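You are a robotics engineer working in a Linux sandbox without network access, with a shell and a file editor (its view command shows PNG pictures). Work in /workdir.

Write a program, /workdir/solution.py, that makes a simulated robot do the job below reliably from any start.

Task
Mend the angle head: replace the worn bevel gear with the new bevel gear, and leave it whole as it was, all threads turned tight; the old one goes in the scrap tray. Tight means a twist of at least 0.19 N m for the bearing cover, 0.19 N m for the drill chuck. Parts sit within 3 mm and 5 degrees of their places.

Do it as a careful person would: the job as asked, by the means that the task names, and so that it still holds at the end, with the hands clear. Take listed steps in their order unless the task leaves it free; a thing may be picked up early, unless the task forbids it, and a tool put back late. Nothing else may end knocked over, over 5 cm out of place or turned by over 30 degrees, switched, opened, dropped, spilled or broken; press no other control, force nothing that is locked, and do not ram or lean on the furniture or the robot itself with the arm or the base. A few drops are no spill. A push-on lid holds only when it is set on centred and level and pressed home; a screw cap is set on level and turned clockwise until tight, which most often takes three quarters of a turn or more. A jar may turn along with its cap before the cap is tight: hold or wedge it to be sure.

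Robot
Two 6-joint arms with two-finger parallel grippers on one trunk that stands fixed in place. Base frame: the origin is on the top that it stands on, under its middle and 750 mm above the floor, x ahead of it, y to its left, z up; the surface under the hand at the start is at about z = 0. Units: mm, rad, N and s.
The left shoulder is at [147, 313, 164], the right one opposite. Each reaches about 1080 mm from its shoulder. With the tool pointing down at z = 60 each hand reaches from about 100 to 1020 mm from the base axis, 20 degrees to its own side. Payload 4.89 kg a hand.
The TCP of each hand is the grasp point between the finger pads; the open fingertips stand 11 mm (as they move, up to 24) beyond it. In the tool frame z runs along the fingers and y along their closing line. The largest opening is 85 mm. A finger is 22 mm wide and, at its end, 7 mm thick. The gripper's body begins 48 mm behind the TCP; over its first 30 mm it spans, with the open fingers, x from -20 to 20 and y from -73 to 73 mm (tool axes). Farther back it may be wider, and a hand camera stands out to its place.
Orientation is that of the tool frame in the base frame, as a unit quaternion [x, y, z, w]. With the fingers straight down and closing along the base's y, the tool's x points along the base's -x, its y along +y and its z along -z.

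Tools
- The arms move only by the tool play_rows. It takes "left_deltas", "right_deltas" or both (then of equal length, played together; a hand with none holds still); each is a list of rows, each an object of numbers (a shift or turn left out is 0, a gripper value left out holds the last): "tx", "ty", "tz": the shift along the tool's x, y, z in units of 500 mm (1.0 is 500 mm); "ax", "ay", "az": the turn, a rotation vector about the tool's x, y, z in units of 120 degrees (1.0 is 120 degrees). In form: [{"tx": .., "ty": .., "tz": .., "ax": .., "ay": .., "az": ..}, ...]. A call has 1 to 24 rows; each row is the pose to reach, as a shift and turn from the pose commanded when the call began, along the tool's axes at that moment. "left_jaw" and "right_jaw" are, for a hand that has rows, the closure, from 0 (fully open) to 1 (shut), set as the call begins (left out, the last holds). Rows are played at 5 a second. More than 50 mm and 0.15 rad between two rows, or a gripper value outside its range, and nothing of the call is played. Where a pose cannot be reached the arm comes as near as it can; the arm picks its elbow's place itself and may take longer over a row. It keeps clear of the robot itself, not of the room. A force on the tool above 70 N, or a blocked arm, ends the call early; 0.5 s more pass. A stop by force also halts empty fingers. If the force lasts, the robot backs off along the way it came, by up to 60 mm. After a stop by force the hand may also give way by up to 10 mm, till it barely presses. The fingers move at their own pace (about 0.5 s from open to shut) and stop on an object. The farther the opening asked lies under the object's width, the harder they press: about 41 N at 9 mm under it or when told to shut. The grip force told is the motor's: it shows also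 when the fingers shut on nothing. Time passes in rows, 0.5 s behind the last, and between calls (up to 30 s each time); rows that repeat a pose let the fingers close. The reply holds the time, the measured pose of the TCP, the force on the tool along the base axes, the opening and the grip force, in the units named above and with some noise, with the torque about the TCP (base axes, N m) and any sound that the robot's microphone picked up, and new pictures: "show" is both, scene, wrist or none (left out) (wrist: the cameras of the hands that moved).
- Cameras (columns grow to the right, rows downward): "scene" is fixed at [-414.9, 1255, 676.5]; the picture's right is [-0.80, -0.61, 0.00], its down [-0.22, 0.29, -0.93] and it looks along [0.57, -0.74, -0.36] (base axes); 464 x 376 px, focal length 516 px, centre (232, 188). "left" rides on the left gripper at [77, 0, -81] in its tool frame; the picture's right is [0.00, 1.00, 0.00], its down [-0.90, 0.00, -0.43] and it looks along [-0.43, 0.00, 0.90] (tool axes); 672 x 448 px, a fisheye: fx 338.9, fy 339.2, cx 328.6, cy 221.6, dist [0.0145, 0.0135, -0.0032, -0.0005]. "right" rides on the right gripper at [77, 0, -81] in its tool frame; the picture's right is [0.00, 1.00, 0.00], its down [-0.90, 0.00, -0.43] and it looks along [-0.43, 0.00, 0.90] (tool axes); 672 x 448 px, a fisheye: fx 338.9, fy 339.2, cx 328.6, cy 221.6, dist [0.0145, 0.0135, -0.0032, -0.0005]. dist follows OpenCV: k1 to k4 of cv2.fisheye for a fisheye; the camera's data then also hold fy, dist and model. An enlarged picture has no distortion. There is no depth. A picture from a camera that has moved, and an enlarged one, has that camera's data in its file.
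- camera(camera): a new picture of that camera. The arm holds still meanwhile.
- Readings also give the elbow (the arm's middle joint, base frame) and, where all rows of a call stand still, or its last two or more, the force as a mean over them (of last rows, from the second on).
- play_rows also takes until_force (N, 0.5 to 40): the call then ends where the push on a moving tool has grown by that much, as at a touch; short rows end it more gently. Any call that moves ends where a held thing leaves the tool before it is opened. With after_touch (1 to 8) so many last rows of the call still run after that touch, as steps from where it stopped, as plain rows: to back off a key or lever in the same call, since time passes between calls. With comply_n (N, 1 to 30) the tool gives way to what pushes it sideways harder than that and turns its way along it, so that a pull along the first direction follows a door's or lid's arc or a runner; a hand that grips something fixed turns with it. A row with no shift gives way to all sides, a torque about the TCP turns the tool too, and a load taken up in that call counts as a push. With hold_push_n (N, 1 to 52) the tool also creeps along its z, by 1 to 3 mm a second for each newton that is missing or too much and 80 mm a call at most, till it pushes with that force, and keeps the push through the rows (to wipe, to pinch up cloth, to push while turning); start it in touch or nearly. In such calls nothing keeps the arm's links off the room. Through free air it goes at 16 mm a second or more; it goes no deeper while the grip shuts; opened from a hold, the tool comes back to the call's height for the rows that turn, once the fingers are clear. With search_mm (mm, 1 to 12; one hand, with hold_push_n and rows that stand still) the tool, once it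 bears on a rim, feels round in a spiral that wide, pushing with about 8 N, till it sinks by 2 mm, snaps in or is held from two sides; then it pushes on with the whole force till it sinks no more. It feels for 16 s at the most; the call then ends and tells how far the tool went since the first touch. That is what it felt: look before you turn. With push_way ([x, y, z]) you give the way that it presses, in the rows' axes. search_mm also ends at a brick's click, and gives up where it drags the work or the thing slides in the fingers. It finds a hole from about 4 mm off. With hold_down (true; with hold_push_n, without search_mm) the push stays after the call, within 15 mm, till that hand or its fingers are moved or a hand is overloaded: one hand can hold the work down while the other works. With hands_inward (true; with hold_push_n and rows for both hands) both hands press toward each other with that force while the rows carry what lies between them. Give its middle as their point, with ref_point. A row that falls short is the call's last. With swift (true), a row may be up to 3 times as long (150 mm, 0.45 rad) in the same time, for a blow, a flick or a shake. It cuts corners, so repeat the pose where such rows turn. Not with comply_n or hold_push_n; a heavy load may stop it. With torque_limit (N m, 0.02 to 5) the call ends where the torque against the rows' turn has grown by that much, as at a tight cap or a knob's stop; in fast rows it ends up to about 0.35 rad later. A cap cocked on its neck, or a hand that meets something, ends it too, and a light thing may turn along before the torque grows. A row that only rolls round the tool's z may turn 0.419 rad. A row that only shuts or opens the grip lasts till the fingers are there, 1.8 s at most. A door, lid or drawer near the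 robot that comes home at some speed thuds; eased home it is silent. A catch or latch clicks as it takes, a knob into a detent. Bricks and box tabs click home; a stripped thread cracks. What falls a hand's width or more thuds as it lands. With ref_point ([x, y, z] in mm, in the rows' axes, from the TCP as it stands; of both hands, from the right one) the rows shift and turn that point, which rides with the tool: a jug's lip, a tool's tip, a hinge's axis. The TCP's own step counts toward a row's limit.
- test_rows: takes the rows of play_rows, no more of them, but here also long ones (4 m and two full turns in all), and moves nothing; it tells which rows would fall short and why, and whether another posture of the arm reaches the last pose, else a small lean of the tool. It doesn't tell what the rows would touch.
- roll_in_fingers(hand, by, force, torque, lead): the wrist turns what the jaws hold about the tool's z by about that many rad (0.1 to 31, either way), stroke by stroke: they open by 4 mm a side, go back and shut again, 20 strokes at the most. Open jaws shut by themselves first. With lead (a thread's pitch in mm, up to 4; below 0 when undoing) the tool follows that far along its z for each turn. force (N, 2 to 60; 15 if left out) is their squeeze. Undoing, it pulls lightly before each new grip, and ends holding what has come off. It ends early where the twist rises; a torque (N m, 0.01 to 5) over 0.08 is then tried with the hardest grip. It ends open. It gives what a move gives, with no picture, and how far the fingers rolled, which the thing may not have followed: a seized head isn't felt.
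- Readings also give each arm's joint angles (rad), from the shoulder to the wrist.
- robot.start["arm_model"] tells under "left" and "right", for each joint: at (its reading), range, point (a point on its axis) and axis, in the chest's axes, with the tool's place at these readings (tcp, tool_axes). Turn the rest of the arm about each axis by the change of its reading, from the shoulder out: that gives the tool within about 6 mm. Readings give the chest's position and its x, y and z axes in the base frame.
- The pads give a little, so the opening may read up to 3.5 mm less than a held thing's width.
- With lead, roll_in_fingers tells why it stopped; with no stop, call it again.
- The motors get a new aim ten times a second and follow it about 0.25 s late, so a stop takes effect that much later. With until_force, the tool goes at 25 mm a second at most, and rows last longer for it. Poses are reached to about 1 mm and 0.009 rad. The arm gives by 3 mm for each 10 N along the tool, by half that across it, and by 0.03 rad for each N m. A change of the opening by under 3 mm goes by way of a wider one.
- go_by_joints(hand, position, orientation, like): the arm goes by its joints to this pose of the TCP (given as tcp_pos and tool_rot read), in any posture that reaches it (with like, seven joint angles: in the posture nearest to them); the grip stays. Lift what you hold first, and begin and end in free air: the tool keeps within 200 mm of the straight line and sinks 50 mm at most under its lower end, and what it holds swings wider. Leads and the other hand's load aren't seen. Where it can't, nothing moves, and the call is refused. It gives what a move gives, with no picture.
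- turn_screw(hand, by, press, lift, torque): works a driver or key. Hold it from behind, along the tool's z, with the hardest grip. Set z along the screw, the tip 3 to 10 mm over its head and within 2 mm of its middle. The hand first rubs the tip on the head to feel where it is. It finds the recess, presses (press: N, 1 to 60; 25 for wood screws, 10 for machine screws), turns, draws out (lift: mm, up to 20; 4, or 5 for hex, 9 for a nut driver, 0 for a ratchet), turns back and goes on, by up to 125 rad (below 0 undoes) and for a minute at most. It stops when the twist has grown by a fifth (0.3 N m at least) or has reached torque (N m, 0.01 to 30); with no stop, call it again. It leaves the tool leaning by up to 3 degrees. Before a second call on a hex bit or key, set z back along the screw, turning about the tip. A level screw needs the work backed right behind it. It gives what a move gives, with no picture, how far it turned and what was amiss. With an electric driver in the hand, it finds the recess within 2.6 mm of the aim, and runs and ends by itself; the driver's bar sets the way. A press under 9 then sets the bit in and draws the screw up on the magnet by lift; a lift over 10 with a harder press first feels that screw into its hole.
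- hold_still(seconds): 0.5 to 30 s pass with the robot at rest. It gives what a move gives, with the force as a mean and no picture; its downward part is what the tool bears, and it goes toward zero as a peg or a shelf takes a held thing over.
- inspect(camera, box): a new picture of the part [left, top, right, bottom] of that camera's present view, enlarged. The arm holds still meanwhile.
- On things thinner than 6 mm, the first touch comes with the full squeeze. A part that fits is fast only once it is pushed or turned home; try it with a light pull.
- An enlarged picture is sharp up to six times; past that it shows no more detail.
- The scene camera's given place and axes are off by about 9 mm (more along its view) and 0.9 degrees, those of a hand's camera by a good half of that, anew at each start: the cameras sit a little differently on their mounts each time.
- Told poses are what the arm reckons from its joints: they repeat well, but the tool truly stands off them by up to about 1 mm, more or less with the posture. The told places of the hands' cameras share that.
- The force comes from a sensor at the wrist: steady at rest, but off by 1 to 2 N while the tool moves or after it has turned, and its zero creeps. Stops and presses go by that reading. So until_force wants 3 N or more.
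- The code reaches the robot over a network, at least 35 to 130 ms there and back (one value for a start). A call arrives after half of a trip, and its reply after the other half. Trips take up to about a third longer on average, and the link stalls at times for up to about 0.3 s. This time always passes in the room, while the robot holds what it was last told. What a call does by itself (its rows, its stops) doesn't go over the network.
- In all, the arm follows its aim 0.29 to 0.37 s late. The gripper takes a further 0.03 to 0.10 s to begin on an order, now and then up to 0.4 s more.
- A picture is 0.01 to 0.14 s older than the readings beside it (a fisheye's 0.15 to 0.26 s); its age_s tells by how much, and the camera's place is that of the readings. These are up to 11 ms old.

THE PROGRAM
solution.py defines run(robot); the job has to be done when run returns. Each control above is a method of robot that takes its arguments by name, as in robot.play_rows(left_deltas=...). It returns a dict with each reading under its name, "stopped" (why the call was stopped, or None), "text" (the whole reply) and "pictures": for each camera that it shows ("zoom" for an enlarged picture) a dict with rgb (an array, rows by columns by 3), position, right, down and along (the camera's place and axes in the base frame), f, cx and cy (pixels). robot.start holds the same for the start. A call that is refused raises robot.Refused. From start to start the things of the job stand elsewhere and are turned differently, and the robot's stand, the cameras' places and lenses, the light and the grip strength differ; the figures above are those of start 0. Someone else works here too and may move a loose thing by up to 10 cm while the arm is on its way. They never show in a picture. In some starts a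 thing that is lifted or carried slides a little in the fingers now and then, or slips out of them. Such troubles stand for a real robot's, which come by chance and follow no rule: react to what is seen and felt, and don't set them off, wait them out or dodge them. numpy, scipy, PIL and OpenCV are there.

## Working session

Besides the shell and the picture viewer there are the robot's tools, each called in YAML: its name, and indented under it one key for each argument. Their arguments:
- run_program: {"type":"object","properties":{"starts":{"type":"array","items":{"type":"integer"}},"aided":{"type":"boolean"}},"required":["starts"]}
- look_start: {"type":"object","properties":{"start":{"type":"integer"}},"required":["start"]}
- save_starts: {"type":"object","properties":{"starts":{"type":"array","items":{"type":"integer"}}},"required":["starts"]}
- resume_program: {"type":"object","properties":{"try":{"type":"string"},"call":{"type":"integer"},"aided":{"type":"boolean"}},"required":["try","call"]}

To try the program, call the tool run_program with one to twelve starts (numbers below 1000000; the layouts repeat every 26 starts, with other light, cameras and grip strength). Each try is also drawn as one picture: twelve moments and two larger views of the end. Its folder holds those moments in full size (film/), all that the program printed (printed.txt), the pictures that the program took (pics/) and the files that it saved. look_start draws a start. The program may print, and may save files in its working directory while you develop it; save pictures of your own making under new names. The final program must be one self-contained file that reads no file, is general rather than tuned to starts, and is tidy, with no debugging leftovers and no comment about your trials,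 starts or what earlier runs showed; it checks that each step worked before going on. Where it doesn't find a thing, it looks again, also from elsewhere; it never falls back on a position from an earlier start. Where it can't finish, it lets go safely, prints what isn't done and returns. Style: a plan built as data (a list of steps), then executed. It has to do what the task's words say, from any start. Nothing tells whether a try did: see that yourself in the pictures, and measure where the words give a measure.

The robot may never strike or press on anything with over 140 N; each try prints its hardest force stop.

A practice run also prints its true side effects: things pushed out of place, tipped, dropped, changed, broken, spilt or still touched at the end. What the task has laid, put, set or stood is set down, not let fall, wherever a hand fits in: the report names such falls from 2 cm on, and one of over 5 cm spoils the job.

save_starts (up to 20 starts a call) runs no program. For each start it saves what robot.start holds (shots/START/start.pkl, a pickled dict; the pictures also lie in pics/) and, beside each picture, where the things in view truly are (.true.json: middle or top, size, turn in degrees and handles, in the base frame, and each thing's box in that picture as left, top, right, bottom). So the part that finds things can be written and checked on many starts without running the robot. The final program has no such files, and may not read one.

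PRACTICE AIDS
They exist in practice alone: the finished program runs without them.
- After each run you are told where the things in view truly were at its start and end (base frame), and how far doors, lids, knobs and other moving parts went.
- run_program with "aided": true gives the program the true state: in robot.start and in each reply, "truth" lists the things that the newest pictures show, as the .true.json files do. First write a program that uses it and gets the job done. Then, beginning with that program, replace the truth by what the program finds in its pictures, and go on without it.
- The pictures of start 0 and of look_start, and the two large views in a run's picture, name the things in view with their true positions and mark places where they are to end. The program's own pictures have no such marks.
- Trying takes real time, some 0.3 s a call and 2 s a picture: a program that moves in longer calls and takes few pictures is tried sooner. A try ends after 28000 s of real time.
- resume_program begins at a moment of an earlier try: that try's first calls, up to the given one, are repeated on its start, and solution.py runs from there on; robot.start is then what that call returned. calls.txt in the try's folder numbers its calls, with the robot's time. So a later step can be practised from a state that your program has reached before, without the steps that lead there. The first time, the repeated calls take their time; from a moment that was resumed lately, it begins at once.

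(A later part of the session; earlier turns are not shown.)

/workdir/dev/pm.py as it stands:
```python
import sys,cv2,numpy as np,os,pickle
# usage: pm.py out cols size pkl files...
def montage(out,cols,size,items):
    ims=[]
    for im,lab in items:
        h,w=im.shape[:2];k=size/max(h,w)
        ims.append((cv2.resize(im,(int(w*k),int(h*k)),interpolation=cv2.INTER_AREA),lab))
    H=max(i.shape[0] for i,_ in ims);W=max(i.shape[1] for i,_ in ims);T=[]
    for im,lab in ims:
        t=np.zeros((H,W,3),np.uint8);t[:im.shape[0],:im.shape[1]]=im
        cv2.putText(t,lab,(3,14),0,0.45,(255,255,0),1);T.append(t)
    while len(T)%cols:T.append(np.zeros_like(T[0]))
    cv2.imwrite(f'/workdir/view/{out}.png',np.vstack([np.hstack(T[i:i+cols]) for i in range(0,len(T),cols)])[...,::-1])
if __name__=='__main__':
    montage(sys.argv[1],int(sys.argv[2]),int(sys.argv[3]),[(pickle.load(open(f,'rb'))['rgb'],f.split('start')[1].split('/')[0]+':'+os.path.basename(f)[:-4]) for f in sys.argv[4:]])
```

```bash
cd /workdir && cat src/30_vision*; cat dev/harness.py dev/x_drop.py
```

```text
# ---------------------------------------------------------------------------- seeing

def ramp(values, low, high):
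    return np.clip((values - low) / (high - low), 0, 1)


def disc(size):
    return cv2.getStructuringElement(cv2.MORPH_ELLIPSE, (size, size))


def colour_shares(level):
    """How much each pixel looks like each colour of the job, from its logarithmic levels."""
    warm, yellow = level[..., 0] - level[..., 1], level[..., 1] - level[..., 2]
    shares = {
        "red": ramp(np.minimum(warm - yellow, warm), 0.2, 0.6),
        "green": ramp(np.minimum(-warm, 2.4 * yellow), 0.15, 0.35),
        "blue": ramp(np.minimum(-yellow, 0.03 - warm), 0.07, 0.2),
        "brass": ramp(np.minimum(yellow - warm, 0.35 + 1.5 * warm), 0.15, 0.5),
        "rust": ramp(np.minimum(warm, yellow), 0.1, 0.3) * ramp(np.abs(warm - yellow), 0.45, 0.25),
    }
    plain = ramp(np.ptp(level, axis=-1), 0.75, 0.45) * ramp(shares["blue"] + shares["green"], 1, 0)
    shares["black"] = plain * ramp(level.max(-1), -0.45, -1.2)
    shares["steel"] = ramp(shares["red"] + shares["rust"], 1, 0)
    return shares


class View:
    """A picture of the hand camera, with the bench's colour taken as grey."""

    def __init__(self, picture, mount, grey):
        self.lens = picture
        self.told = frame(np.c_[picture["right"], picture["down"], picture["along"]],
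                          picture["position"])
        self.pose = self.told @ mount
        smooth = cv2.GaussianBlur(picture["rgb"].astype(np.float32), (0, 0), 0.8)
        self.level = np.log((smooth + 4) / (grey + 4)).astype(np.float32)
        self.shares = colour_shares(self.level)
        self.clear = np.ones(smooth.shape[:2], np.float32)

    def hide(self, corners):
        """Mark what a solid with these corners covers."""
        cv2.fillConvexPoly(self.clear, cv2.convexHull(self.project(corners).astype(np.int32)), 0)

    def fill_teeth(self, colour, distance):
        """Close the gaps between a gear's teeth, so that its outline is round."""
        size = int(5 * self.lens["f"] / distance) | 1
        self.shares[colour] = cv2.morphologyEx(self.shares[colour], cv2.MORPH_CLOSE, disc(size))

    def project(self, points):
        return project(self.lens, self.pose, points)

    def sample(self, image, points):
        """Values of an image of this view at a two-dimensional array of points."""
        return cv2.remap(image, self.project(points).astype(np.float32), None, cv2.INTER_LINEAR)

    def edges(self, shape, pose, reach):
        """Edges within reach of the outline: the outline's points, the normals of the planes
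        through the camera that their edges lie in, and how many points were in sight."""
        eye = carry(inverse(pose), self.pose[:3, 3])
        points, outward = shape.outline(eye)
        if not len(points):
            return points, outward, 0
        offsets = np.arange(-reach - 0.6, reach + 0.65, 0.1)
        lines = carry(pose, points[:, None] + outward[:, None] * offsets[:, None])
        blur = max(2.0, 12 * gap(eye, shape.middle) / self.lens["f"])
        fall, step = (-2.5 * blur * ndimage.gaussian_filter1d(self.sample(image, lines), blur, 1, 1)
                      for image in (self.shares[shape.colour], self.level))
        clear = ndimage.minimum_filter1d(self.sample(self.clear, lines), 11) > 0.99
        strength = clear * (fall + (reach < 3) * 0.6 * np.tanh(np.linalg.norm(step, axis=-1) / 0.6))
        best = np.arange(len(points)), (strength * np.exp(-(offsets / reach) ** 2)).argmax(1)
        in_sight = clear[:, len(offsets) // 2]
        found = in_sight & (strength[best] > 0.2)
        edge = carry(inverse(self.pose), lines[best])
        outward = outward @ (inverse(self.pose) @ pose)[:3, :3].T
        return points[found], unit(np.cross(edge, np.cross(outward, edge)))[found], in_sight.sum()

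    def match(self, shape, pose, reach):
        """Slide a part over the bench to where its coloured area and that area's edges match the
        picture best. Gives the pose, its merit, and the contrast between the area and its border."""
        eye, middle = self.pose[:3, 3], carry(pose, shape.middle)
        right = unit(np.cross(self.pose[:3, 1], middle - eye))
        down = unit(np.cross(middle - eye, right))
        steps = np.arange(-40 - reach, 41 + reach)
        screen = middle + steps[:, None, None] * down + steps[:, None] * right
        rays = unit(screen[reach:reach + 81, reach:reach + 81].reshape(-1, 3) - eye) @ pose[:3, :3]
        area = shape.cast(carry(inverse(pose), eye), rays)[0].reshape(81, 81).astype(np.float32)
        border = cv2.dilate(area, disc(5)) - area
        clear = self.sample(self.clear, screen)
        share = clear * self.sample(self.shares[shape.colour], screen)
        inside, around = (overlap(share, zone) / np.maximum(overlap(clear, zone), 0.6 * zone.sum() + 20)
                          for zone in (area, border))
        contrast = inside - 1.5 * around
        edges, outline = edge_field(self.sample(self.level, screen)), edge_field(area[..., None])
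        merit = 0.5 * contrast + overlap(edges, outline / np.sum(outline ** 2 + 1e-4))
        row, column = np.unravel_index(merit.argmax(), merit.shape)
        ray = screen[row + 40, column + 40] - eye
        return (shift(*(eye + ray * (middle[2] - eye[2]) / ray[2] - middle)) @ pose,
                merit[row, column], contrast[row, column])


def overlap(image, pattern):
    """For each place of the pattern in the image, the sum of their products."""
    return cv2.matchTemplate(image, pattern, cv2.TM_CCORR)


def edge_field(image):
    """At each sharp edge of an image a unit vector at twice the edge's angle; little elsewhere."""
    dx, dy = (cv2.Scharr(image, -1, *order).reshape(image.shape) / 32 for order in ((1, 0), (0, 1)))
    field = np.dstack([np.mean(dx * dx - dy * dy, -1), np.mean(2 * dx * dy, -1)])
    return field / (np.linalg.norm(field, axis=-1, keepdims=True) + 0.01)


def project(lens, camera, points):
    seen = carry(inverse(camera), points)
    if "dist" in lens:
        aside = np.hypot(seen[..., :1], seen[..., 1:2]) + 1e-9
        angle = np.minimum(np.arctan2(aside, seen[..., 2:]), 1.5)
        scale = angle * np.polyval([*lens["dist"][::-1], 1], angle ** 2) / aside
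    else:
        scale = 1 / np.maximum(seen[..., 2:], 1)
    return seen[..., :2] * scale * [lens["f"], lens.get("fy", lens["f"])] + [lens["cx"], lens["cy"]]


def misfit(edges, part_in_camera):
    points, planes, _ = edges
    return np.sum(carry(part_in_camera, points) * planes, axis=1)


def solve(residuals, x, scale):
    """Robust least squares that also keeps each unknown near zero, give or take one."""
    for _ in range(4):
        errors = residuals(x)
        slopes = np.array([(residuals(x + step) - errors) * 1e4 for step in np.eye(len(x)) / 1e4])
        weighed = slopes / (1 + (errors / scale) ** 2)
        x = x - np.linalg.solve(weighed @ slopes.T + np.eye(len(x)) / 4, weighed @ errors + x / 4)
    return x


def fit(shape, views, pose, ways, reaches=(4, 2, 1, 0.7)):
    """Refine a part's pose on its outline. Each of the ways is a likely error: a shift and a
    turn, in the part's axes and about its middle. Gives the pose and a score from 0 to 1."""
    def moved(x):
        return pose @ about(shape.middle, nudge(x @ ways))

    def residuals(x):
        placed = moved(x)
        return np.concatenate([misfit(e, inverse(v.pose) @ placed) for e, v in zip(edges, views)])

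    x = np.zeros(len(ways))
    for reach in reaches:
        edges = [view.edges(shape, moved(x), reach) for view in views]
        x = solve(residuals, x, reach / 4)
    outlined = np.sum(np.abs(residuals(x)) < 0.45) / max(sum(count for *_, count in edges), 40)
    contrast = np.mean([view.match(shape, moved(x), 0)[2] for view in views])
    return moved(x), float(outlined * ramp(contrast, 0.05, 0.3))


def calibrate(views, chuck):
    """From views of the closed head and the chuck's rough pose: how the camera truly sits on its
    mount, the chuck's pose, and the share of its outline that fits."""
    spread = np.array([4, 4, 8, 0.01, 0.01, 0.01, 10, 10, 0.03])
    seen = [(CHUCK.shape, np.eye(4)), (COVER.shape, shift(z=COVER.seat - CHUCK.seat))]

    def unknowns(x):
        return nudge((x * spread)[:6]), shift(*(x * spread)[6:]) @ chuck

    def residuals(x):
        mount, pose = unknowns(x)
        return np.concatenate([misfit(e, inverse(view.told @ mount) @ pose @ below)
                               for view, below, e in edges])

    edges = []
    for view in views:
        alone = fit(CHUCK.shape, [view], view.match(CHUCK.shape, chuck, 32)[0], 8 * np.eye(3, 6))[0]
        edges.append((view, np.eye(4), view.edges(CHUCK.shape, alone, 1)))
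    x = solve(residuals, np.zeros(9), 10)
    for reach in (2, 1, 0.7):
        mount, pose = unknowns(x)
        for view in views:
            view.pose = view.told @ mount
        edges = [(view, below, view.edges(shape, pose @ below, reach))
                 for view in views for shape, below in seen]
        x = solve(residuals, x, reach / 4)
    return *unknowns(x), np.sum(np.abs(residuals(x)) < 0.45) / max(sum(e[2] for *_, e in edges), 40)


def best(fits):
    return max(fits, key=lambda found: found[1])


def best_fit(shape, views, starts, ways):
    """The best fit from any of the starting poses; the first good one will do."""
    fits = []
    for start, reaches in itertools.product(starts, [(1.5, 0.7), (4, 2, 1, 0.7)]):
        fits.append(fit(shape, views, start, ways, reaches))
        if fits[-1][1] > 0.92:
            break
    return best(fits)


def leaning(shape, spot, angle, heading, floor=0.0):
    """A part on the floor with its middle over the spot and its axis leaning toward the heading."""
    pose = turn(z=heading) @ turn(y=angle) @ shift(*-shape.middle)
    return shift(*spot[:2], floor - carry(pose, shape.skin)[:, 2].min()) @ pose


def headings_for(angle, count):
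    """So many ways for a part to lean by this angle, or one if its axis is upright."""
    return np.arange(count if math.sin(angle) > 0.1 else 1) * math.tau / count


def squared(part, pose):
    """The same pose of a round part, with its y level and the bearing's upper face as its top."""
    middle, axis = carry(pose, part.shape.middle), pose[:3, 2]
    if part is BEARING and axis[2] < 0:
        axis = -axis
    return (shift(*middle) @ turn(z=math.atan2(axis[1], axis[0]))
            @ turn(y=math.acos(np.clip(axis[2], -1, 1))) @ shift(*-part.shape.middle))


def heading_of(pose):
    """Where a squared pose leans to."""
    return math.atan2(-pose[0, 1], pose[1, 1])


def locate(part, shape, views, guess, floor):
    """A loose part's pose in enlarged views (the nearest last), however it lies, and the score."""
    near, spot = views[-1], carry(guess, shape.middle)

    def matches(angle, count):
        """The likeliest few of so many rough poses at this lean."""
        found = [near.match(shape, leaning(shape, spot, angle, heading, floor), 45)
                 for heading in headings_for(angle, count)]
        found.sort(key=lambda match: -match[1])
        return [pose for pose, merit, _ in found[:count // 5] if merit > 0.1]

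    def resting(start):
        """Fit on the floor: only the place and the heading are free."""
        ways = np.zeros((3, 6))
        ways[:2, :3], ways[2, 3:] = 5 * start[:2, :3], 0.2 * start[2, :3]
        pose, score = best_fit(shape, [near], [start], ways)
        others = [best_fit(shape, [view], [pose], ways / 4) for view in views[:-1]]
        return pose, min([score] + [s + 0.1 * (2.5 - gap(p[:3, 3], pose[:3, 3])) for p, s in others])

    def propped(start):
        """Fit at any lean and height, which is less likely; and on the floor again from there."""
        pose, score = best_fit(shape, views, [start], np.diag([5, 5, 5, 0.2, 0.2, 0]))
        pose = squared(part, pose)
        lift = carry(pose, shape.skin)[:, 2].min() - floor
        rest = part.nearest_rest(lean(pose))
        level = leaning(shape, carry(pose, shape.middle), rest, heading_of(pose), floor)
        return best([(pose, score - 0.05 - max(-0.02 * lift, min(0.015 * lift, 0.15))),
                     resting(near.match(shape, level, 10)[0])])

    start = near.match(shape, guess, 45)[0]
    fits = [resting(start) if lean(guess) < 0.02 else propped(start)]
    if best(fits)[1] < 0.9:
        fits += [resting(pose) for angle in part.rests for pose in matches(angle, 32)]
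        starts = [pose for pose, _ in sorted(fits, key=lambda found: -found[1])[:3]]
        starts += [pose for angle in (0.45, 0.9, 1.4, 2.7) for pose in matches(angle, 12)]
        fits += map(propped, starts)
    return best(fits)




# ======== development harness (not part of the solution)
import builtins, pickle, time, traceback
np.set_printoptions(precision=1, suppress=True, linewidth=250)
_log = open('log.txt', 'a'); _calls = open('moves.txt', 'a'); _S = {'n': 0, 'c': 0, 'job': None, 'truth': {}}
def log(*a):
    t = _S['job'].arm.readings.get('t') if _S['job'] else 0
    for f in (_log, _calls): builtins.print('%s c%d' % (t, _S['c']), *a, file=f, flush=True)
def print(*a): builtins.print(*[str(x)[:110] for x in a]); log('PRINT', *a)
def _h(T): return '%s hd%.2f tl%.2f' % (T[:3, 3], math.atan2(T[1, 0], T[0, 0]), math.pi - lean(T))
def _p(part, T): return '%s ln%.0f hd%.0f' % (carry(T, part.shape.middle), math.degrees(lean(T)), math.degrees(math.atan2(T[1, 2], T[0, 2])))
def _t(part):
    t = _S['truth'].get(part.name)
    return 'TRUE %s ln%s' % (t['centre'], t['tilt']) if t else ''
_call = Arm.call
def call(self, name, **k):
    r = _call(self, name, **k); _S['c'] += 1
    for t in r.get('truth') or []: _S['truth'][t['name']] = t
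    L = self.readings
    ex = [l for l in r['text'].split('\n') if not l.startswith(('left_', 'right_', 'chest', 't:', 'right joints allow', 'stopped', 'stops so'))]
    if name == 'play_rows':
        builtins.print(L['t'], 'c%d' % _S['c'], len(k['right_deltas']), _h(self.pose), 'F', L['right_force'], 'T', L['right_ft_torque'], 'w', L['right_width'], L['right_grip_force'], (r['stopped'] or '')[:90], *ex, file=_calls, flush=True)
        if ex: log('NOTE', *ex)
    if name == 'test_rows' and 'fall short' in r['text']: log('TEST', r['text'][:200])
    return r
Arm.call = call
_view = Arm.view
def view(self, picture):
    v = _view(self, picture); _S['n'] += 1; v.n = _S['n']; _S['view'] = v
    d = dict(picture); d['rgb'] = cv2.imencode('.png', d['rgb'][..., ::-1])[1]
    d.update(tool=self.pose, opening=self.opening, mount=self.mount, grey=self.grey, truth=dict(_S['truth']))
    pickle.dump(d, open('v%03d.pkl' % v.n, 'wb')); return v
Arm.view = view
def _draw(v, part, pose, tag):
    im = v.lens['rgb'].copy()
    if pose is not None:
        for u in v.project(carry(pose, part.shape.outline(carry(inverse(pose), v.pose[:3, 3]))[0])): cv2.circle(im, (int(round(u[0])), int(round(u[1]))), 2, (0, 255, 0), -1)
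    cv2.imwrite('o%03d_%s.jpg' % (v.n, tag), im[..., ::-1])
def _wrap(owner, name, after):
    f = owner[name] if isinstance(owner, dict) else getattr(owner, name)
    @functools.wraps(f)
    def g(*a, **k):
        t = time.process_time(); r = f(*a, **k); _S['dt'] = time.process_time() - t; after(r, *a, **k); return r
    owner.__setitem__(name, g) if isinstance(owner, dict) else setattr(owner, name, g)
_wrap(globals(), 'best_fit', lambda r, *a, **k: _S.update(fit=r, how='fit'))
_wrap(globals(), 'locate', lambda r, *a, **k: _S.update(fit=r, how='loc'))
def _m(r, job, part, guess, far=False, **k):
    log('measure v%d' % _S['n'], part.name, 'far' * far, _S['how'], '%.2f' % r[1], _p(part, r[0]), _t(part), '%.1fs' % _S['dt']); _draw(_S['view'], part, r[0], part.name[-4:])
_wrap(Job, 'measure', _m)
_bring = Job.see_in_hand
def bring(job):
    h = job.hold; was = h.pose; n = _S['n']
    try: return _bring(job)
    finally:
        if _S['n'] > n:
            e = inverse(job.arm.pose @ was) @ _S['fit'][0]
            log('inhand v%d' % _S['n'], h.part.name, '%.2f' % _S['fit'][1], e[:3, 3], np.degrees(rotvec(e)), _p(h.part, _S['fit'][0]), _t(h.part)); _draw(_S['view'], h.part, _S['fit'][0], 'hand')
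Job.see_in_hand = bring
_wrap(Job, 'choose_hold', lambda h, job, part, c: log('NOHOLD', part.name, '%.1fs' % _S['dt']) if h is None else log('hold', h.width, h.opening, _h(h.start), '->', _p(part, h.goal), _h(h.goal @ inverse(h.pose)), '%.1fs' % _S['dt']))
_wrap(globals(), 'calibrate', lambda r, v, c: log('calib', r[0][:3, 3], np.degrees(rotvec(r[0])), 'axis', r[1][:3, 3], 'guess', c[:2, 3], '%.2f' % r[2], _t(CHUCK)))
_wrap(Turning, 'stroke', lambda r, s, a, **k: builtins.print('    axis', s.bench.poses[s.part][:3, 3], file=_calls))
_wrap(Turning, 'undo', lambda r, s: log('undone', s.bench.axis, 'range %.2f %.2f rate %.2f' % (s.first, s.last, s.rate), _t(s.part)))
_wrap(Turning, 'do_up', lambda r, s: log('tight %.2f' % r, s.bench.axis, 'h %.1f' % s.bench.poses[s.part][2, 3], _t(s.part)))
_wrap(Obstacles, 'drag', lambda r, *a: log('drag', _h(r[0]), 'by', r[1][:2, 3]))
_wrap(Job, 'clear_neighbour', lambda r, *a: r and log('cleared a neighbour'))
def _map(job, name):
    H = job.bench.heights(); cv2.imwrite(name, cv2.applyColorMap(np.uint8(255 * np.sqrt(np.clip(H / 330, 0, 1))), cv2.COLORMAP_TURBO))
_attempt = attempt
def attempt(job, step):
    _S['job'] = job; log('STEP', describe(step)); k = PLAN.index(step)
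    b = job.bench
    pickle.dump(dict(call=_S['c'], aim=job.arm.aim, mount=job.arm.mount, grey=job.arm.grey, camera=job.arm.camera, lens=dict(job.arm.lens), bench={a: (x.astype(np.float16) if a in ('robot', 'fixed') else x) for a, x in vars(b).items() if a not in ('poses', 'on_thread')}, poses={p.name: x for p, x in b.poses.items()}), open('state%02d_c%d.pkl' % (k, _S['c']), 'wb'))
    try: r = _attempt(job, step)
    except Exception: log(traceback.format_exc()); raise
    if k == 3 or not r: _map(job, 'map%d.png' % k)
    return r

def print(*a): log('PRINT', *a); ('one' in a[0][:9]) and builtins.print(' '.join(a)[:70])
_D = {'rng': None, 'armed': False}
_att2 = attempt
def attempt(job, step):
    if _D['rng'] is None: _D['rng'] = np.random.default_rng(int(job.arm.lens['rgb'].sum()))
    _D['armed'] = _D['rng'].random() < 0.6
    return _att2(job, step)
_move = Arm.move
def move(self, *goals, stride=40, **o):
    h = _S['job'] and _S['job'].hold
    if h and stride == 30 and _D['armed'] and len(goals) > 4:
        _D['armed'] = False
        w = np.array([p[2, 3] for p in goals]); k = _D['rng'].choice(len(goals), p=w / w.sum())
        _move(self, *goals[:k + 1], stride=30)
        at = carry(self.pose @ h.pose, (0, 0, 0))
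        try: self.play((list(goals[k + 1::2]) + [goals[-1]] * 3)[:2], h.width + 8); self.jaws(h.width - 12)
        finally: log('DROP', h.part.name, 'from', at, 'axis', _S['job'].bench.axis)
        raise Setback('dropped by the test')
    return _move(self, *goals, stride=stride, **o)
Arm.move = move
```

```bash
cd /workdir && cat dev/off.py; ls runs | tail -20; ls runs/033* | head -30
```

```text
import glob,pickle,sys,os,time
sys.path.insert(0,'/workdir/dev')
for f in sorted(glob.glob('/workdir/src/[1-8]*.py')):exec(compile(open(f).read(),f,'exec'))
from pm import montage
np.set_printoptions(precision=2,suppress=True,linewidth=200)
def draw(v,shape,pose,im=None,col=(0,255,0)):
    im=v.lens['rgb'].copy() if im is None else im
    pts,_=shape.outline(carry(inverse(pose),v.pose[:3,3]))
    for u in v.project(carry(pose,pts)):cv2.circle(im,(int(round(u[0])),int(round(u[1]))),2,col,-1)
    c,_=cv2.findContours((v.clear<.5).astype(np.uint8),cv2.RETR_LIST,cv2.CHAIN_APPROX_SIMPLE);cv2.drawContours(im,c,-1,(255,0,255),1)
    return im
def lv(f,mount=None):
    d=pickle.load(open(f,'rb'));d['rgb']=np.ascontiguousarray(cv2.imdecode(d['rgb'],1)[...,::-1])
    v=View(d,d['mount'] if mount is None else mount,d['grey'])
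    for box in finger_boxes(d['opening'])+[PALM]:v.hide(carry(d['tool'],list(itertools.product(*np.add(box,(-.7,.7))))))
    return v
PARTS={p.name:p for p in(CHUCK,COVER,BEARING,WORN_GEAR,NEW_GEAR)}
def lstate(f):
    S=pickle.load(open(glob.glob(f)[0],'rb'));b=Bench();vars(b).update(S['bench']);b.fixed=b.fixed.astype(float);b.robot=b.robot.astype(float);b.poses={PARTS[k]:v for k,v in S['poses'].items()};return S,b
def mapim(b,v=None):
    H=b.heights();im=cv2.applyColorMap(np.uint8(255*np.sqrt(np.clip(H/330,0,1))),cv2.COLORMAP_TURBO)[...,::-1].copy()
    if v is not None:
        r=v.sample(v.lens['rgb'],layer(0));im=np.where((H>0)[...,None],im//3+r//3*2,r)
    return im
def why(ob,pose,opening,load=np.zeros((0,3))):
    P=Posture.of(pose[None]);sk=np.r_[hand_skin(round(opening)),load];pts=np.r_[carry(pose,sk),P.skin()[0]];c=cell_of(pts);o='poss %s st %.0f roll %.2f'%(P.possible[0],P.stretch[0],P.roll[0])
    for plan in(ob.tight,ob.loose):
        h=pts[:,2]-plan[c];i=h.argmin();o+=' | %.1f at %s %s'%(h[i],pts[i].round(),sk[i].round() if i<len(sk) else 'arm%d'%((i-len(sk))//18))
    return o
031_start350
031_start351
031_start354
031_start355
031_start356
031_start357
031_start361
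032_start347
033_start364
033_start365
033_start366
033_start367
033_start368
033_start369
033_start370
033_start371
033_start372
033_start373
033_start386
033_start388
runs/033_start364:
calls.txt
film
film.png
log.txt
map3.png
moves.txt
o009_gear.jpg
o011_huck.jpg
o012_huck.jpg
o014_huck.jpg
o015_huck.jpg
o016_huck.jpg
o017_huck.jpg
o018_huck.jpg
o019_huck.jpg
o021_huck.jpg
o022_huck.jpg
o023_huck.jpg
o024_huck.jpg
o025_huck.jpg
o026_huck.jpg
o028_huck.jpg
o029_huck.jpg
o030_huck.jpg
o031_huck.jpg
o032_huck.jpg
o033_huck.jpg
o035_huck.jpg
o036_huck.jpg
```

```bash
cd /workdir && grep -l "leant" runs/*/log.txt | head -30; for s in 364 369 371; do echo == $s; grep -n -B6 -A3 "leant" runs/033_start$s/log.txt | cut -c1-260 | head -60; done
```

```text
runs/020_start320/log.txt
runs/020_start321/log.txt
runs/021_start324/log.txt
runs/025_start335/log.txt
runs/033_start364/log.txt
runs/033_start369/log.txt
runs/033_start371/log.txt
== 364
190-903.7 c557 hold 40 58 [202.3 255.8  29.2] hd-0.25 tl0.73 -> [132.  225.   20.8] ln0 hd153 [139.6 232.6  40.4] hd-2.36 tl1.13 0.9s
191-917.7 c565 PRINT Setback in 'put the bearing cover on the spindle': the bearing cover slipped out of the fingers
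192-932.5 c574 measure v173 bearing cover far loc 0.92 [188.4 256.   24.5] ln107 hd10 TRUE [189.0, 256.0, 25.0] ln107 2.0s
193-932.5 c574 hold 40 58 [207.6 259.4  31.7] hd0.17 tl0.55 -> [192.  282.   25.8] ln11 hd90 [192.  273.1  44.6] hd1.57 tl1.11 2.4s
194-949.8 c580 measure v174 bearing cover  loc 0.89 [187.7 256.4  24.5] ln107 hd10 TRUE [189.0, 256.0, 25.0] ln107 2.9s
195-949.8 c580 hold 40 58 [206.9 259.7  31.7] hd0.17 tl0.55 -> [192.  282.   25.8] ln11 hd90 [192.  273.1  44.6] hd1.57 tl1.11 2.4s
196:975.0 c591 NOTE the right forearm leant on something, up to 50 N hardest press of base, trunk or arm so far: 50 N
197-975.0 c592 inhand v175 bearing cover 0.99 [-1.4  0.4  0.9] [-0.   0.9 -0. ] [193.3 281.2  51.7] ln12 hd90 TRUE [194.0, 283.0, 52.0] ln12
198:976.4 c593 NOTE the right forearm leant on something, up to 104 N hardest press of base, trunk or arm so far: 101 N
199-976.4 c593 PRINT Setback in 'put the bearing cover on the spindle': stopped in row 1 (right hand): the arm was blocked (forearm on something outside); the commanded pose is now the measured one
200:977.3 c594 NOTE the right forearm leant on something, up to 15 N hardest press of base, trunk or arm so far: 101 N
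201:978.2 c595 NOTE the right forearm leant on something, up to 14 N hardest press of base, trunk or arm so far: 101 N
202:979.5 c597 NOTE the right forearm leant on something, up to 67 N hardest press of base, trunk or arm so far: 101 N
203:980.8 c598 NOTE the right forearm leant on something, up to 79 N hardest press of base, trunk or arm so far: 101 N
204-980.8 c598 PRINT Setback while getting clear: stopped in row 3 (right hand): the arm was blocked (forearm on something outside); the commanded pose is now the measured one
205:984.1 c600 NOTE the right forearm leant on something, up to 16 N hardest press of base, trunk or arm so far: 101 N
206-986.2 c601 NOTE hardest press of base, trunk or arm so far: 101 N
207-986.2 c603 measure v177 bearing cover far loc 0.94 [182.5 220.6  20.8] ln0 hd0 TRUE [184.0, 221.0, 21.0] ln0 0.1s
208-986.2 c603 hold 40 58 [182.5 220.7  44.1] hd-1.85 tl0.09 -> [221.1 460.5  70.2] ln0 hd86 [221.1 460.5  93.5] hd-1.31 tl0.09 0.2s
== 369
19-164.8 c106 PRINT Setback in 'take the drill chuck off and stand it aside': the drill chuck is no longer where it was
20-175.2 c113 measure v18 drill chuck far loc 0.00 [222. 360. 116.] ln0 hd0 TRUE [244.0, 290.0, 20.0] ln110 2.4s
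21-175.2 c114 measure v19 drill chuck far loc 0.95 [243.6 291.2  20.3] ln111 hd-89 TRUE [244.0, 290.0, 20.0] ln110 2.3s
22-175.2 c114 hold 37 55 [243.8 277.2  30.1] hd1.58 tl1.07 -> [252.  237.   27.4] ln0 hd83 [248.3 223.3  36.9] hd-1.83 tl0.87 0.5s
23-185.9 c118 measure v20 drill chuck  loc 0.53 [244.1 289.3  23.8] ln117 hd-89 TRUE [244.0, 290.0, 20.0] ln110 3.4s
24-185.9 c118 hold 37 55 [243.8 277.2  30.1] hd1.58 tl1.07 -> [252.  237.   27.4] ln0 hd83 [248.3 223.3  36.9] hd-1.83 tl0.87 0.5s
25:194.5 c121 NOTE the right forearm leant on something, up to 69 N hardest press of base, trunk or arm so far: 69 N
26-194.5 c121 PRINT Setback in 'take the drill chuck off and stand it aside': stopped in row 13 (right hand): the arm was blocked (forearm on something outside); the commanded pose is now the measured one
27-195.5 c122 NOTE hardest press of base, trunk or arm so far: 69 N
28-197.0 c123 NOTE hardest press of base, trunk or arm so far: 69 N
== 371
95-501.6 c330 measure v80 new bevel gear far loc 0.00 [225.  -54.   15.5] ln0 hd0 TRUE [376.0, 100.0, 21.0] ln90 2.0s
96-519.9 c336 measure v82 new bevel gear far loc 0.90 [376.5  99.3  21.4] ln95 hd91 TRUE [376.0, 100.0, 21.0] ln90 1.9s
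97-519.9 c336 hold 21.5 39.5 [371.8 119.8  36. ] hd1.49 tl0.51 -> [198.  105.   11.5] ln0 hd-90 [198.  121.9  30.8] hd-1.57 tl1.22 0.2s
98-534.6 c342 measure v83 new bevel gear  loc 0.87 [376.   99.2  20.4] ln94 hd90 TRUE [376.0, 100.0, 21.0] ln90 2.8s
99-534.6 c342 hold 21.5 39.5 [376.  119.5  36.1] hd1.57 tl0.41 -> [198.  105.   11.5] ln0 hd-90 [198.  121.9  30.8] hd-1.57 tl1.22 0.2s
100-553.6 c353 inhand v84 new bevel gear 0.94 [ 0.  -0.3 -1.1] [-0.  -2.1  0. ] [197.5 105.1  30.8] ln2 hd88 TRUE [198.0, 105.0, 33.0] ln3
101:558.6 c356 NOTE the right wrist leant on something, up to 51 N hardest press of base, trunk or arm so far: 38 N
102-558.6 c356 PRINT Setback in 'put the new bevel gear on the spindle': stopped in row 10 (right hand): the arm was blocked (hand on something outside); the commanded pose is now the measured one
103:561.2 c357 NOTE the right wrist leant on something, up to 17 N hardest press of base, trunk or arm so far: 38 N
104-562.1 c358 NOTE hardest press of base, trunk or arm so far: 38 N
105-563.5 c359 NOTE hardest press of base, trunk or arm so far: 38 N
106:566.2 c360 NOTE the right wrist leant on something, up to 73 N hardest press of base, trunk or arm so far: 62 N
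107-566.2 c360 PRINT Setback while getting clear: stopped in row 11 (right hand): the arm was blocked (hand on something outside); the commanded pose is now the measured one
108:569.5 c362 NOTE the right wrist leant on something, up to 5 N hardest press of base, trunk or arm so far: 62 N
109-572.2 c363 NOTE hardest press of base, trunk or arm so far: 62 N
110-572.2 c365 measure v86 new bevel gear far loc 0.96 [198.3 108.4  11.5] ln0 hd0 TRUE [198.0, 109.0, 12.0] ln0 0.1s
111-572.2 c365 hold 21.5 39.5 [198.3 108.4  36.1] hd-2.07 tl0.00 -> [221.6 359.6  57.5] ln0 hd0 [221.6 359.6  82.1] hd-1.83 tl0.00 0.1s
```

```bash
cd /workdir && for s in 364 369 371; do echo == $s; grep -n -B3 -A2 "leant" runs/033_start$s/moves.txt | cut -c1-300 | head -50; done; cat dev/fake.py
```

```text
== 364
535-967.1 c588 12 [202.6 263.3  65.5] hd-1.40 tl0.52 F [0.2, -0.7, -2.2] T [0.12, 0.12, -0.03] w 40.0 31.7 
536-970.2 c589 12 [198.4 267.3  65.4] hd-2.73 tl0.71 F [0.8, -4.3, -6.6] T [0.89, 0.3, -0.07] w 40.0 31.8 
537-973.3 c590 12 [193.6 270.8  65.3] hd2.46 tl1.01 F [1.7, -7.8, -12.1] T [1.83, 0.23, 0.18] w 40.0 31.6 
538:975.0 c591 5 [193.7 273.1  69.4] hd1.56 tl1.11 F [2.4, -9.2, -13.7] T [2.08, 0.11, 0.37] w 40.0 31.9  the right forearm leant on something, up to 50 N hardest press of base, trunk or arm so far: 50 N
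539:975.0 c591 NOTE the right forearm leant on something, up to 50 N hardest press of base, trunk or arm so far: 50 N
540-975.0 c592 inhand v175 bearing cover 0.99 [-1.4  0.4  0.9] [-0.   0.9 -0. ] [193.3 281.2  51.7] ln12 hd90 TRUE [194.0, 283.0, 52.0] ln12
541:976.4 c593 1 [192.6 273.8  72.2] hd1.59 tl1.12 F [2.4, -9.1, -13.8] T [2.09, 0.13, 0.37] w 40.0 31.7 stopped in row 1 (right hand): the arm was blocked (forearm on something outside); the com the right forearm leant on something, up to 104 N hardest press of base, trunk or arm so far: 101 N
542:976.4 c593 NOTE the right forearm leant on something, up to 104 N hardest press of base, trunk or arm so far: 101 N
543-976.4 c593 PRINT Setback in 'put the bearing cover on the spindle': stopped in row 1 (right hand): the arm was blocked (forearm on something outside); the commanded pose is now the measured one
544:977.3 c594 1 [192.6 273.8  72.3] hd1.58 tl1.12 F [-0.3, 0.2, -0.6] T [-0.02, -0.02, -0.04] w 40.0 31.9  the right forearm leant on something, up to 15 N hardest press of base, trunk or arm so far: 101 N
545:977.3 c594 NOTE the right forearm leant on something, up to 15 N hardest press of base, trunk or arm so far: 101 N
546:978.2 c595 1 [192.6 273.9  72.3] hd1.58 tl1.12 F [0.0, 0.1, -0.4] T [-0.02, -0.01, 0.0] w 40.0 32.0  the right forearm leant on something, up to 14 N hardest press of base, trunk or arm so far: 101 N
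547:978.2 c595 NOTE the right forearm leant on something, up to 14 N hardest press of base, trunk or arm so far: 101 N
548:979.5 c597 1 [184.4 256.6  72.2] hd1.60 tl1.13 F [-0.2, -0.1, -0.6] T [0.01, 0.0, -0.03] w 40.0 31.5 stopped in row 1 (right hand): the force on the tool passed its limit at 70 N (the reading the right forearm leant on something, up to 67 N hardest press of base, trunk or arm so far: 101 N
549:979.5 c597 NOTE the right forearm leant on something, up to 67 N hardest press of base, trunk or arm so far: 101 N
550:980.8 c598 8 [184.3 256.7  73.4] hd1.61 tl1.13 F [0.3, 0.3, -0.6] T [-0.01, 0.02, 0.04] w 40.0 31.6 stopped in row 3 (right hand): the arm was blocked (forearm on something outside); the com the right forearm leant on something, up to 79 N hardest press of base, trunk or arm so far: 101 N
551:980.8 c598 NOTE the right forearm leant on something, up to 79 N hardest press of base, trunk or arm so far: 101 N
552-980.8 c598 PRINT Setback while getting clear: stopped in row 3 (right hand): the arm was blocked (forearm on something outside); the commanded pose is now the measured one
553:984.1 c600 12 [256.5 207.2 280.4] hd2.43 tl0.58 F [0.3, 2.2, 0.9] T [-0.3, 0.0, 0.08] w 59.9 0.1  the right forearm leant on something, up to 16 N hardest press of base, trunk or arm so far: 101 N
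554:984.1 c600 NOTE the right forearm leant on something, up to 16 N hardest press of base, trunk or arm so far: 101 N
555-986.2 c601 7 [310.1 170.1 378.8] hd-3.14 tl0.44 F [0.2, 4.5, 4.5] T [-0.54, -0.22, 0.23] w 59.9 0.1  hardest press of base, trunk or arm so far: 101 N
556-986.2 c601 NOTE hardest press of base, trunk or arm so far: 101 N
== 369
110-185.9 c118 measure v20 drill chuck  loc 0.53 [244.1 289.3  23.8] ln117 hd-89 TRUE [244.0, 290.0, 20.0] ln110 3.4s
111-185.9 c118 hold 37 55 [243.8 277.2  30.1] hd1.58 tl1.07 -> [252.  237.   27.4] ln0 hd83 [248.3 223.3  36.9] hd-1.83 tl0.87 0.5s
112-190.8 c120 1 [243.  277.   84.7] hd1.59 tl1.07 F [-1.0, 8.5, -5.0] T [0.13, -0.42, -0.04] w 54.9 0.2 
113:194.5 c121 13 [243.9 277.7  34.6] hd1.60 tl1.07 F [-0.7, 0.0, -0.3] T [0.05, -0.07, -0.09] w 54.9 0.1 stopped in row 13 (right hand): the arm was blocked (forearm on something outside); the co the right forearm leant on something, up to 69 N hardest press of base, trunk or arm so far: 69 N
114:194.5 c121 NOTE the right forearm leant on something, up to 69 N hardest press of base, trunk or arm so far: 69 N
115-194.5 c121 PRINT Setback in 'take the drill chuck off and stand it aside': stopped in row 13 (right hand): the arm was blocked (forearm on something outside); the commanded pose is now the measured one
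116-195.5 c122 1 [243.8 277.7  34.6] hd1.59 tl1.07 F [-0.6, 0.2, -0.3] T [0.03, -0.07, -0.08] w 60.0 0.0  hardest press of base, trunk or arm so far: 69 N
== 371
326-553.6 c353 inhand v84 new bevel gear 0.94 [ 0.  -0.3 -1.1] [-0.  -2.1  0. ] [197.5 105.1  30.8] ln2 hd88 TRUE [198.0, 105.0, 33.0] ln3
327-554.8 c354 1 [197.7 120.5  52.4] hd-1.58 tl1.19 F [5.0, -10.8, 1.2] T [0.76, 0.14, -0.93] w 22.0 41.4 
328-556.1 c355 3 [197.8 120.3  46.3] hd-1.58 tl1.19 F [0.2, -0.2, -0.7] T [0.07, 0.02, 0.0] w 22.0 41.5 
329:558.6 c356 13 [197.3 121.4  36.5] hd-1.58 tl1.18 F [-0.1, -0.1, -1.4] T [0.01, -0.02, -0.02] w 22.0 42.0 stopped in row 10 (right hand): the arm was blocked (hand on something outside); the comma the right wrist leant on something, up to 51 N hardest press of base, trunk or arm so far: 38 N
330:558.6 c356 NOTE the right wrist leant on something, up to 51 N hardest press of base, trunk or arm so far: 38 N
331-558.6 c356 PRINT Setback in 'put the new bevel gear on the spindle': stopped in row 10 (right hand): the arm was blocked (hand on something outside); the commanded pose is now the measured one
332:561.2 c357 9 [197.5 121.2  52.5] hd-1.58 tl1.19 F [-0.8, 0.5, -1.4] T [-0.08, -0.05, 0.09] w 22.0 41.8  the right wrist leant on something, up to 17 N hardest press of base, trunk or arm so far: 38 N
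333:561.2 c357 NOTE the right wrist leant on something, up to 17 N hardest press of base, trunk or arm so far: 38 N
334-562.1 c358 1 [197.5 121.2  52.2] hd-1.58 tl1.19 F [-0.6, 0.4, -1.3] T [-0.05, -0.04, 0.07] w 22.0 42.2  hardest press of base, trunk or arm so far: 38 N
335-562.1 c358 NOTE hardest press of base, trunk or arm so far: 38 N
336-563.5 c359 3 [197.6 121.   46.6] hd-1.58 tl1.19 F [0.6, 0.0, -1.1] T [0.0, 0.04, -0.07] w 22.0 42.1  hardest press of base, trunk or arm so far: 38 N
337-563.5 c359 NOTE hardest press of base, trunk or arm so far: 38 N
338:566.2 c360 13 [197.3 122.9  35. ] hd-1.59 tl1.18 F [-0.3, 0.3, -1.2] T [-0.03, -0.01, 0.02] w 22.0 41.6 stopped in row 11 (right hand): the arm was blocked (hand on something outside); the comma the right wrist leant on something, up to 73 N hardest press of base, trunk or arm so far: 62 N
339:566.2 c360 NOTE the right wrist leant on something, up to 73 N hardest press of base, trunk or arm so far: 62 N
340-566.2 c360 PRINT Setback while getting clear: stopped in row 11 (right hand): the arm was blocked (hand on something outside); the commanded pose is now the measured one
341:569.5 c362 12 [240.4 141.1 266.1] hd-2.33 tl0.80 F [-1.4, 2.0, -0.5] T [-0.24, -0.11, 0.21] w 59.9 0.0  the right wrist leant on something, up to 5 N hardest press of base, trunk or arm so far: 62 N
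342:569.5 c362 NOTE the right wrist leant on something, up to 5 N hardest press of base, trunk or arm so far: 62 N
343-572.2 c363 10 [310.5 170.7 379.8] hd3.14 tl0.44 F [-2.1, 2.8, -2.0] T [-0.32, -0.09, 0.27] w 59.9 0.1  hardest press of base, trunk or arm so far: 62 N
344-572.2 c363 NOTE hardest press of base, trunk or arm so far: 62 N
"""planner test with a kinematic stand-in: fake.py droprate seeds [layouts]"""
import sys; sys.path.insert(0,'/workdir/dev')
import off
from off import *
import collections
STATES={}
for f in sorted(glob.glob('/workdir/runs/01[456]_*/state03_*.pkl')):STATES[int(f.split('start')[1].split('/')[0])%26]=f
def gear_of(f):
    import re
    l=[l for l in open(os.path.dirname(f)+'/log.txt') if 'new bevel gear far' in l][0]
    return eval(re.search(r'TRUE (\[.*?\])',l)[1])
class FArm(Arm):
    def __init__(s,job,S):s.job=job;s.aim=S['aim'];s.w=60.;s.held=None;s.n=0;s.rowcount=0;s.camera=S['camera'];s.mount=S['mount'];s.lens=S['lens']
    pose=property(lambda s:s.aim);opening=property(lambda s:s.w)
    def allows(s,poses):
        for p in poses:
            pts=carry(p,hand_skin(round(s.w)));d=np.linalg.norm(pts[:,:2]-LEFT_BASE,axis=1)
            if (d[pts[:,2]<230]<83).any():return False
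        return True
    def trust_readings(s,x):pass
    grips=property(lambda s:bool(s.held))
    def play(s,poses,opening=None,**o):
        j=s.job;W=j.world;s.n+=1;s.rowcount+=len(poses)
        assert len(poses)<=24
        if opening is not None:
            if s.held and opening>s.w:
                j.settle(s.held[0]);s.held=None
            if not s.held:
                was=s.w;s.w=opening
                p=j.want
                if p and opening<was and hasattr(j,'last') and gap(j.last.start,s.aim)<1:s.held=p,inverse(s.aim)@W[p];s.w=j.last.width
        for p in poses:
            assert gap(p[:3,3],s.aim[:3,3])<50.01
            if not Posture.of(p).stretch<816 or abs(Posture.of(p).roll)>3.1:raise Setback('FAKE fell short')
            if s.held:
                part,rel=s.held;T=p@rel;c=carry(T,part.shape.middle)
                floor=part.seat+part.thread if gap(T[:2,3],j.bench.axis)<3 else j.bench.floor(c)
                low=carry(T,part.shape.skin)[:,2].min()
                if low<floor-.3 and p[2,3]<s.aim[2,3]:
                    s.aim=shift(z=floor-low)@p;W[part]=s.aim@rel
                    if 'until_force' not in o:j.events.append('CRASH '+part.name)
                    return True
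                W[part]=T
                if gap(p[:3,3],s.aim[:3,3])>1 and j.rng.random()<j.drop*gap(p[:3,3],s.aim[:3,3])/300 and j.drops<2:
                    j.drops+=1;j.fall(part);s.held=None;s.w-=12;s.aim=p;raise Setback('slip')
            s.aim=p
            pts=carry(p,hand_skin(round(s.w)))
            if s.held:pts=np.r_[pts,carry(W[s.held[0]],s.held[0].shape.skin)]
            for q,T in W.items():
                if q is not j.want and not(s.held and q is s.held[0]) and gap(T[:2,3],j.bench.axis)>3:
                    l=carry(inverse(T),pts)
                    if ((np.hypot(l[:,0],l[:,1])<q.shape.radius*.8)&(l[:,2]>0)&(l[:,2]<q.shape.height*.8)).any():j.events.append('HIT '+q.name)
            if (pts[:,2]<-.5).any():j.events.append('HIT table')
        return False
class FT:
    def __init__(s,j,part,t):s.j,s.part,s.t=j,part,t;s.height=0
    def undo(s):s.j.bench.poses[s.part]=s.j.world[s.part]=shift(*s.j.bench.axis,s.part.seat+s.part.thread);s.j.bench.on_thread.remove(s.part);s.j.notes.append('%s stroke %.1f tilt %.1f'%(s.part.name[-5:],s.t.span,math.pi-lean(s.t.hand)))
    def do_up(s):s.j.bench.poses[s.part]=s.j.world[s.part]=shift(*s.j.bench.axis,s.part.seat);return .3
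class FJob(Job):
    def __init__(s,lay,seed,drop):
        S,b=lstate(STATES[lay]);A=off.Arm;off.Arm=lambda r:FArm(s,S);Job.__init__(s,None);off.Arm=A
        b.robot=Bench().robot;b.on_thread={CHUCK,COVER};b.poses[NEW_GEAR]=shift(*gear_of(STATES[lay])[:2]);b.chart([lv(os.path.dirname(STATES[lay])+'/v%03d.pkl'%i,S['mount']) for i in (2,3)],b.axis);s.bench=b
        s.rng=np.random.default_rng(seed*100+lay);s.drop=drop;s.drops=0;s.events=[];s.notes=[];s.want=None
        s.world=dict(b.poses);s.world[NEW_GEAR]=shift(*gear_of(STATES[lay])[:2]);b.find_tray=lambda v:True
    def settle(s,part):
        T=squared(part,s.world[part]);c=carry(T,part.shape.middle)
        if gap(T[:2,3],s.bench.axis)<3:return
        a=0 if lean(T)<part.rights+.01 else min(part.rests[1:],key=lambda a:abs(a-lean(T)))
        s.world[part]=leaning(part.shape,c,a,heading_of(T),s.bench.floor(c))
    def fall(s,part):
        b=s.bench;T=s.world[part]
        if gap(T[:2,3],b.axis)<3 and T[2,3]<100:s.world[part]=shift(*b.axis,part.seat+part.thread);return
        H=b.heights(part)
        ok=lambda P,c:(H[footprint(carry(P,part.shape.skin))]<=b.floor(c)).all()
        for k in range(999):
            c=T[:2,3]+s.rng.normal(0,15+k,2);a=s.rng.choice(part.rests);hd=s.rng.uniform(0,7);P=leaning(part.shape,c,a,hd,b.floor(c))
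            if ok(P,c):break
        w=hd+math.pi/2*s.rng.choice((-1,1))+s.rng.normal(0,.3);w=np.array([math.cos(w),math.sin(w)]);w*=-1 if w[1]>.3 else 1
        for k in range(int(s.rng.uniform(0,120)*(math.sin(a)+.2))):
            c2=c+2*w;Q=leaning(part.shape,c2,a,hd,b.floor(c2))
            if not(H[footprint(carry(Q,part.shape.skin))]<=8).all():break
            c=c2
            if ok(Q,c2):P=Q
        c=carry(P,part.shape.middle)[:2]
        s.world[part]=P;s.notes.append('FELL %s %s ln%.1f hd%.1f fl%d'%(part.name,c.round(),a,heading_of(P),b.floor(c)))
    def look_round(s,overview=OVERVIEWS[0]):
        if gap(s.arm.aim,overview)>5:s.travel(overview,LOOKING_OPENING)
    def measure(s,part,guess,far=False):
        if gap(guess[:2,3],s.world[part][:2,3])>70:return guess,0
        return squared(part,s.world[part]),1
    def find(s,part):s.look_round();s.bench.poses[part]=squared(part,s.world[part]);s.want=part
    def choose_hold(s,part,ch):
        h=Job.choose_hold(s,part,ch)
        if h is None:return h
        s.last=h;s.want=part
        if all(h.width!=g.width for g in part.grips):s.notes.append('pinch')
        return h
    def draw_out(s,part):
        b=s.bench;hand,pull=Obstacles(b.heights(part)).drag(part.shape,b.poses[part],b.ways_out(part));s.want=part;s.travel(s.above(hand),0)
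        s.world[part]=pull@s.world[part];s.settle(part);s.notes.append('drag %s'%pull[:2,3].round())
    def see_in_hand(s):return True
    def turning(s,part):s.want=part;return FT(s,part,Job.turning(s,part))
    def let_go(s):
        Job.let_go(s)
        if VERB:print('   let go',s.want.name,carry(s.world[s.want],s.want.shape.middle),'ln%.1f hd%.1f'%(lean(s.world[s.want]),heading_of(s.world[s.want])),'tilt %.2f'%(math.pi-lean(s.arm.aim)))
VERB=os.environ.get('V')
def one(lay,seed,drop):
    j=FJob(lay,seed,drop);t=time.time()
    off.print=lambda *a:(j.notes.append(' '.join(a).split(': ')[-1][:60]) if 'Setback' in a[0] and not a[0].endswith('slip') else None,VERB and print(*a))
    ok=True
    for k,step in enumerate(PLAN):
        if k>=4 and not attempt(j,step):ok=False;break
    return ok,'L%d s%d %s calls %d %.0fs %s %s'%(lay,seed,'ok' if ok else 'FAIL '+describe(step),j.arm.n,time.time()-t,dict(collections.Counter(j.events)) or '','; '.join('%s%s'%(n,' x%d'%c if c>1 else '') for n,c in collections.Counter(j.notes).items() if drop==0 or 'stroke' not in n)),j
if __name__=='__main__':
    drop=float(sys.argv[1]);n=good=0
    for seed in eval(sys.argv[2]):
        for lay in (eval(sys.argv[3]) if len(sys.argv)>3 else sorted(STATES)):
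            ok,txt,j=one(lay,seed,drop);n+=1;good+=ok
            if not(ok and os.environ.get('Q') and not j.events):print(txt,flush=True)
    print(good,'of',n)
```

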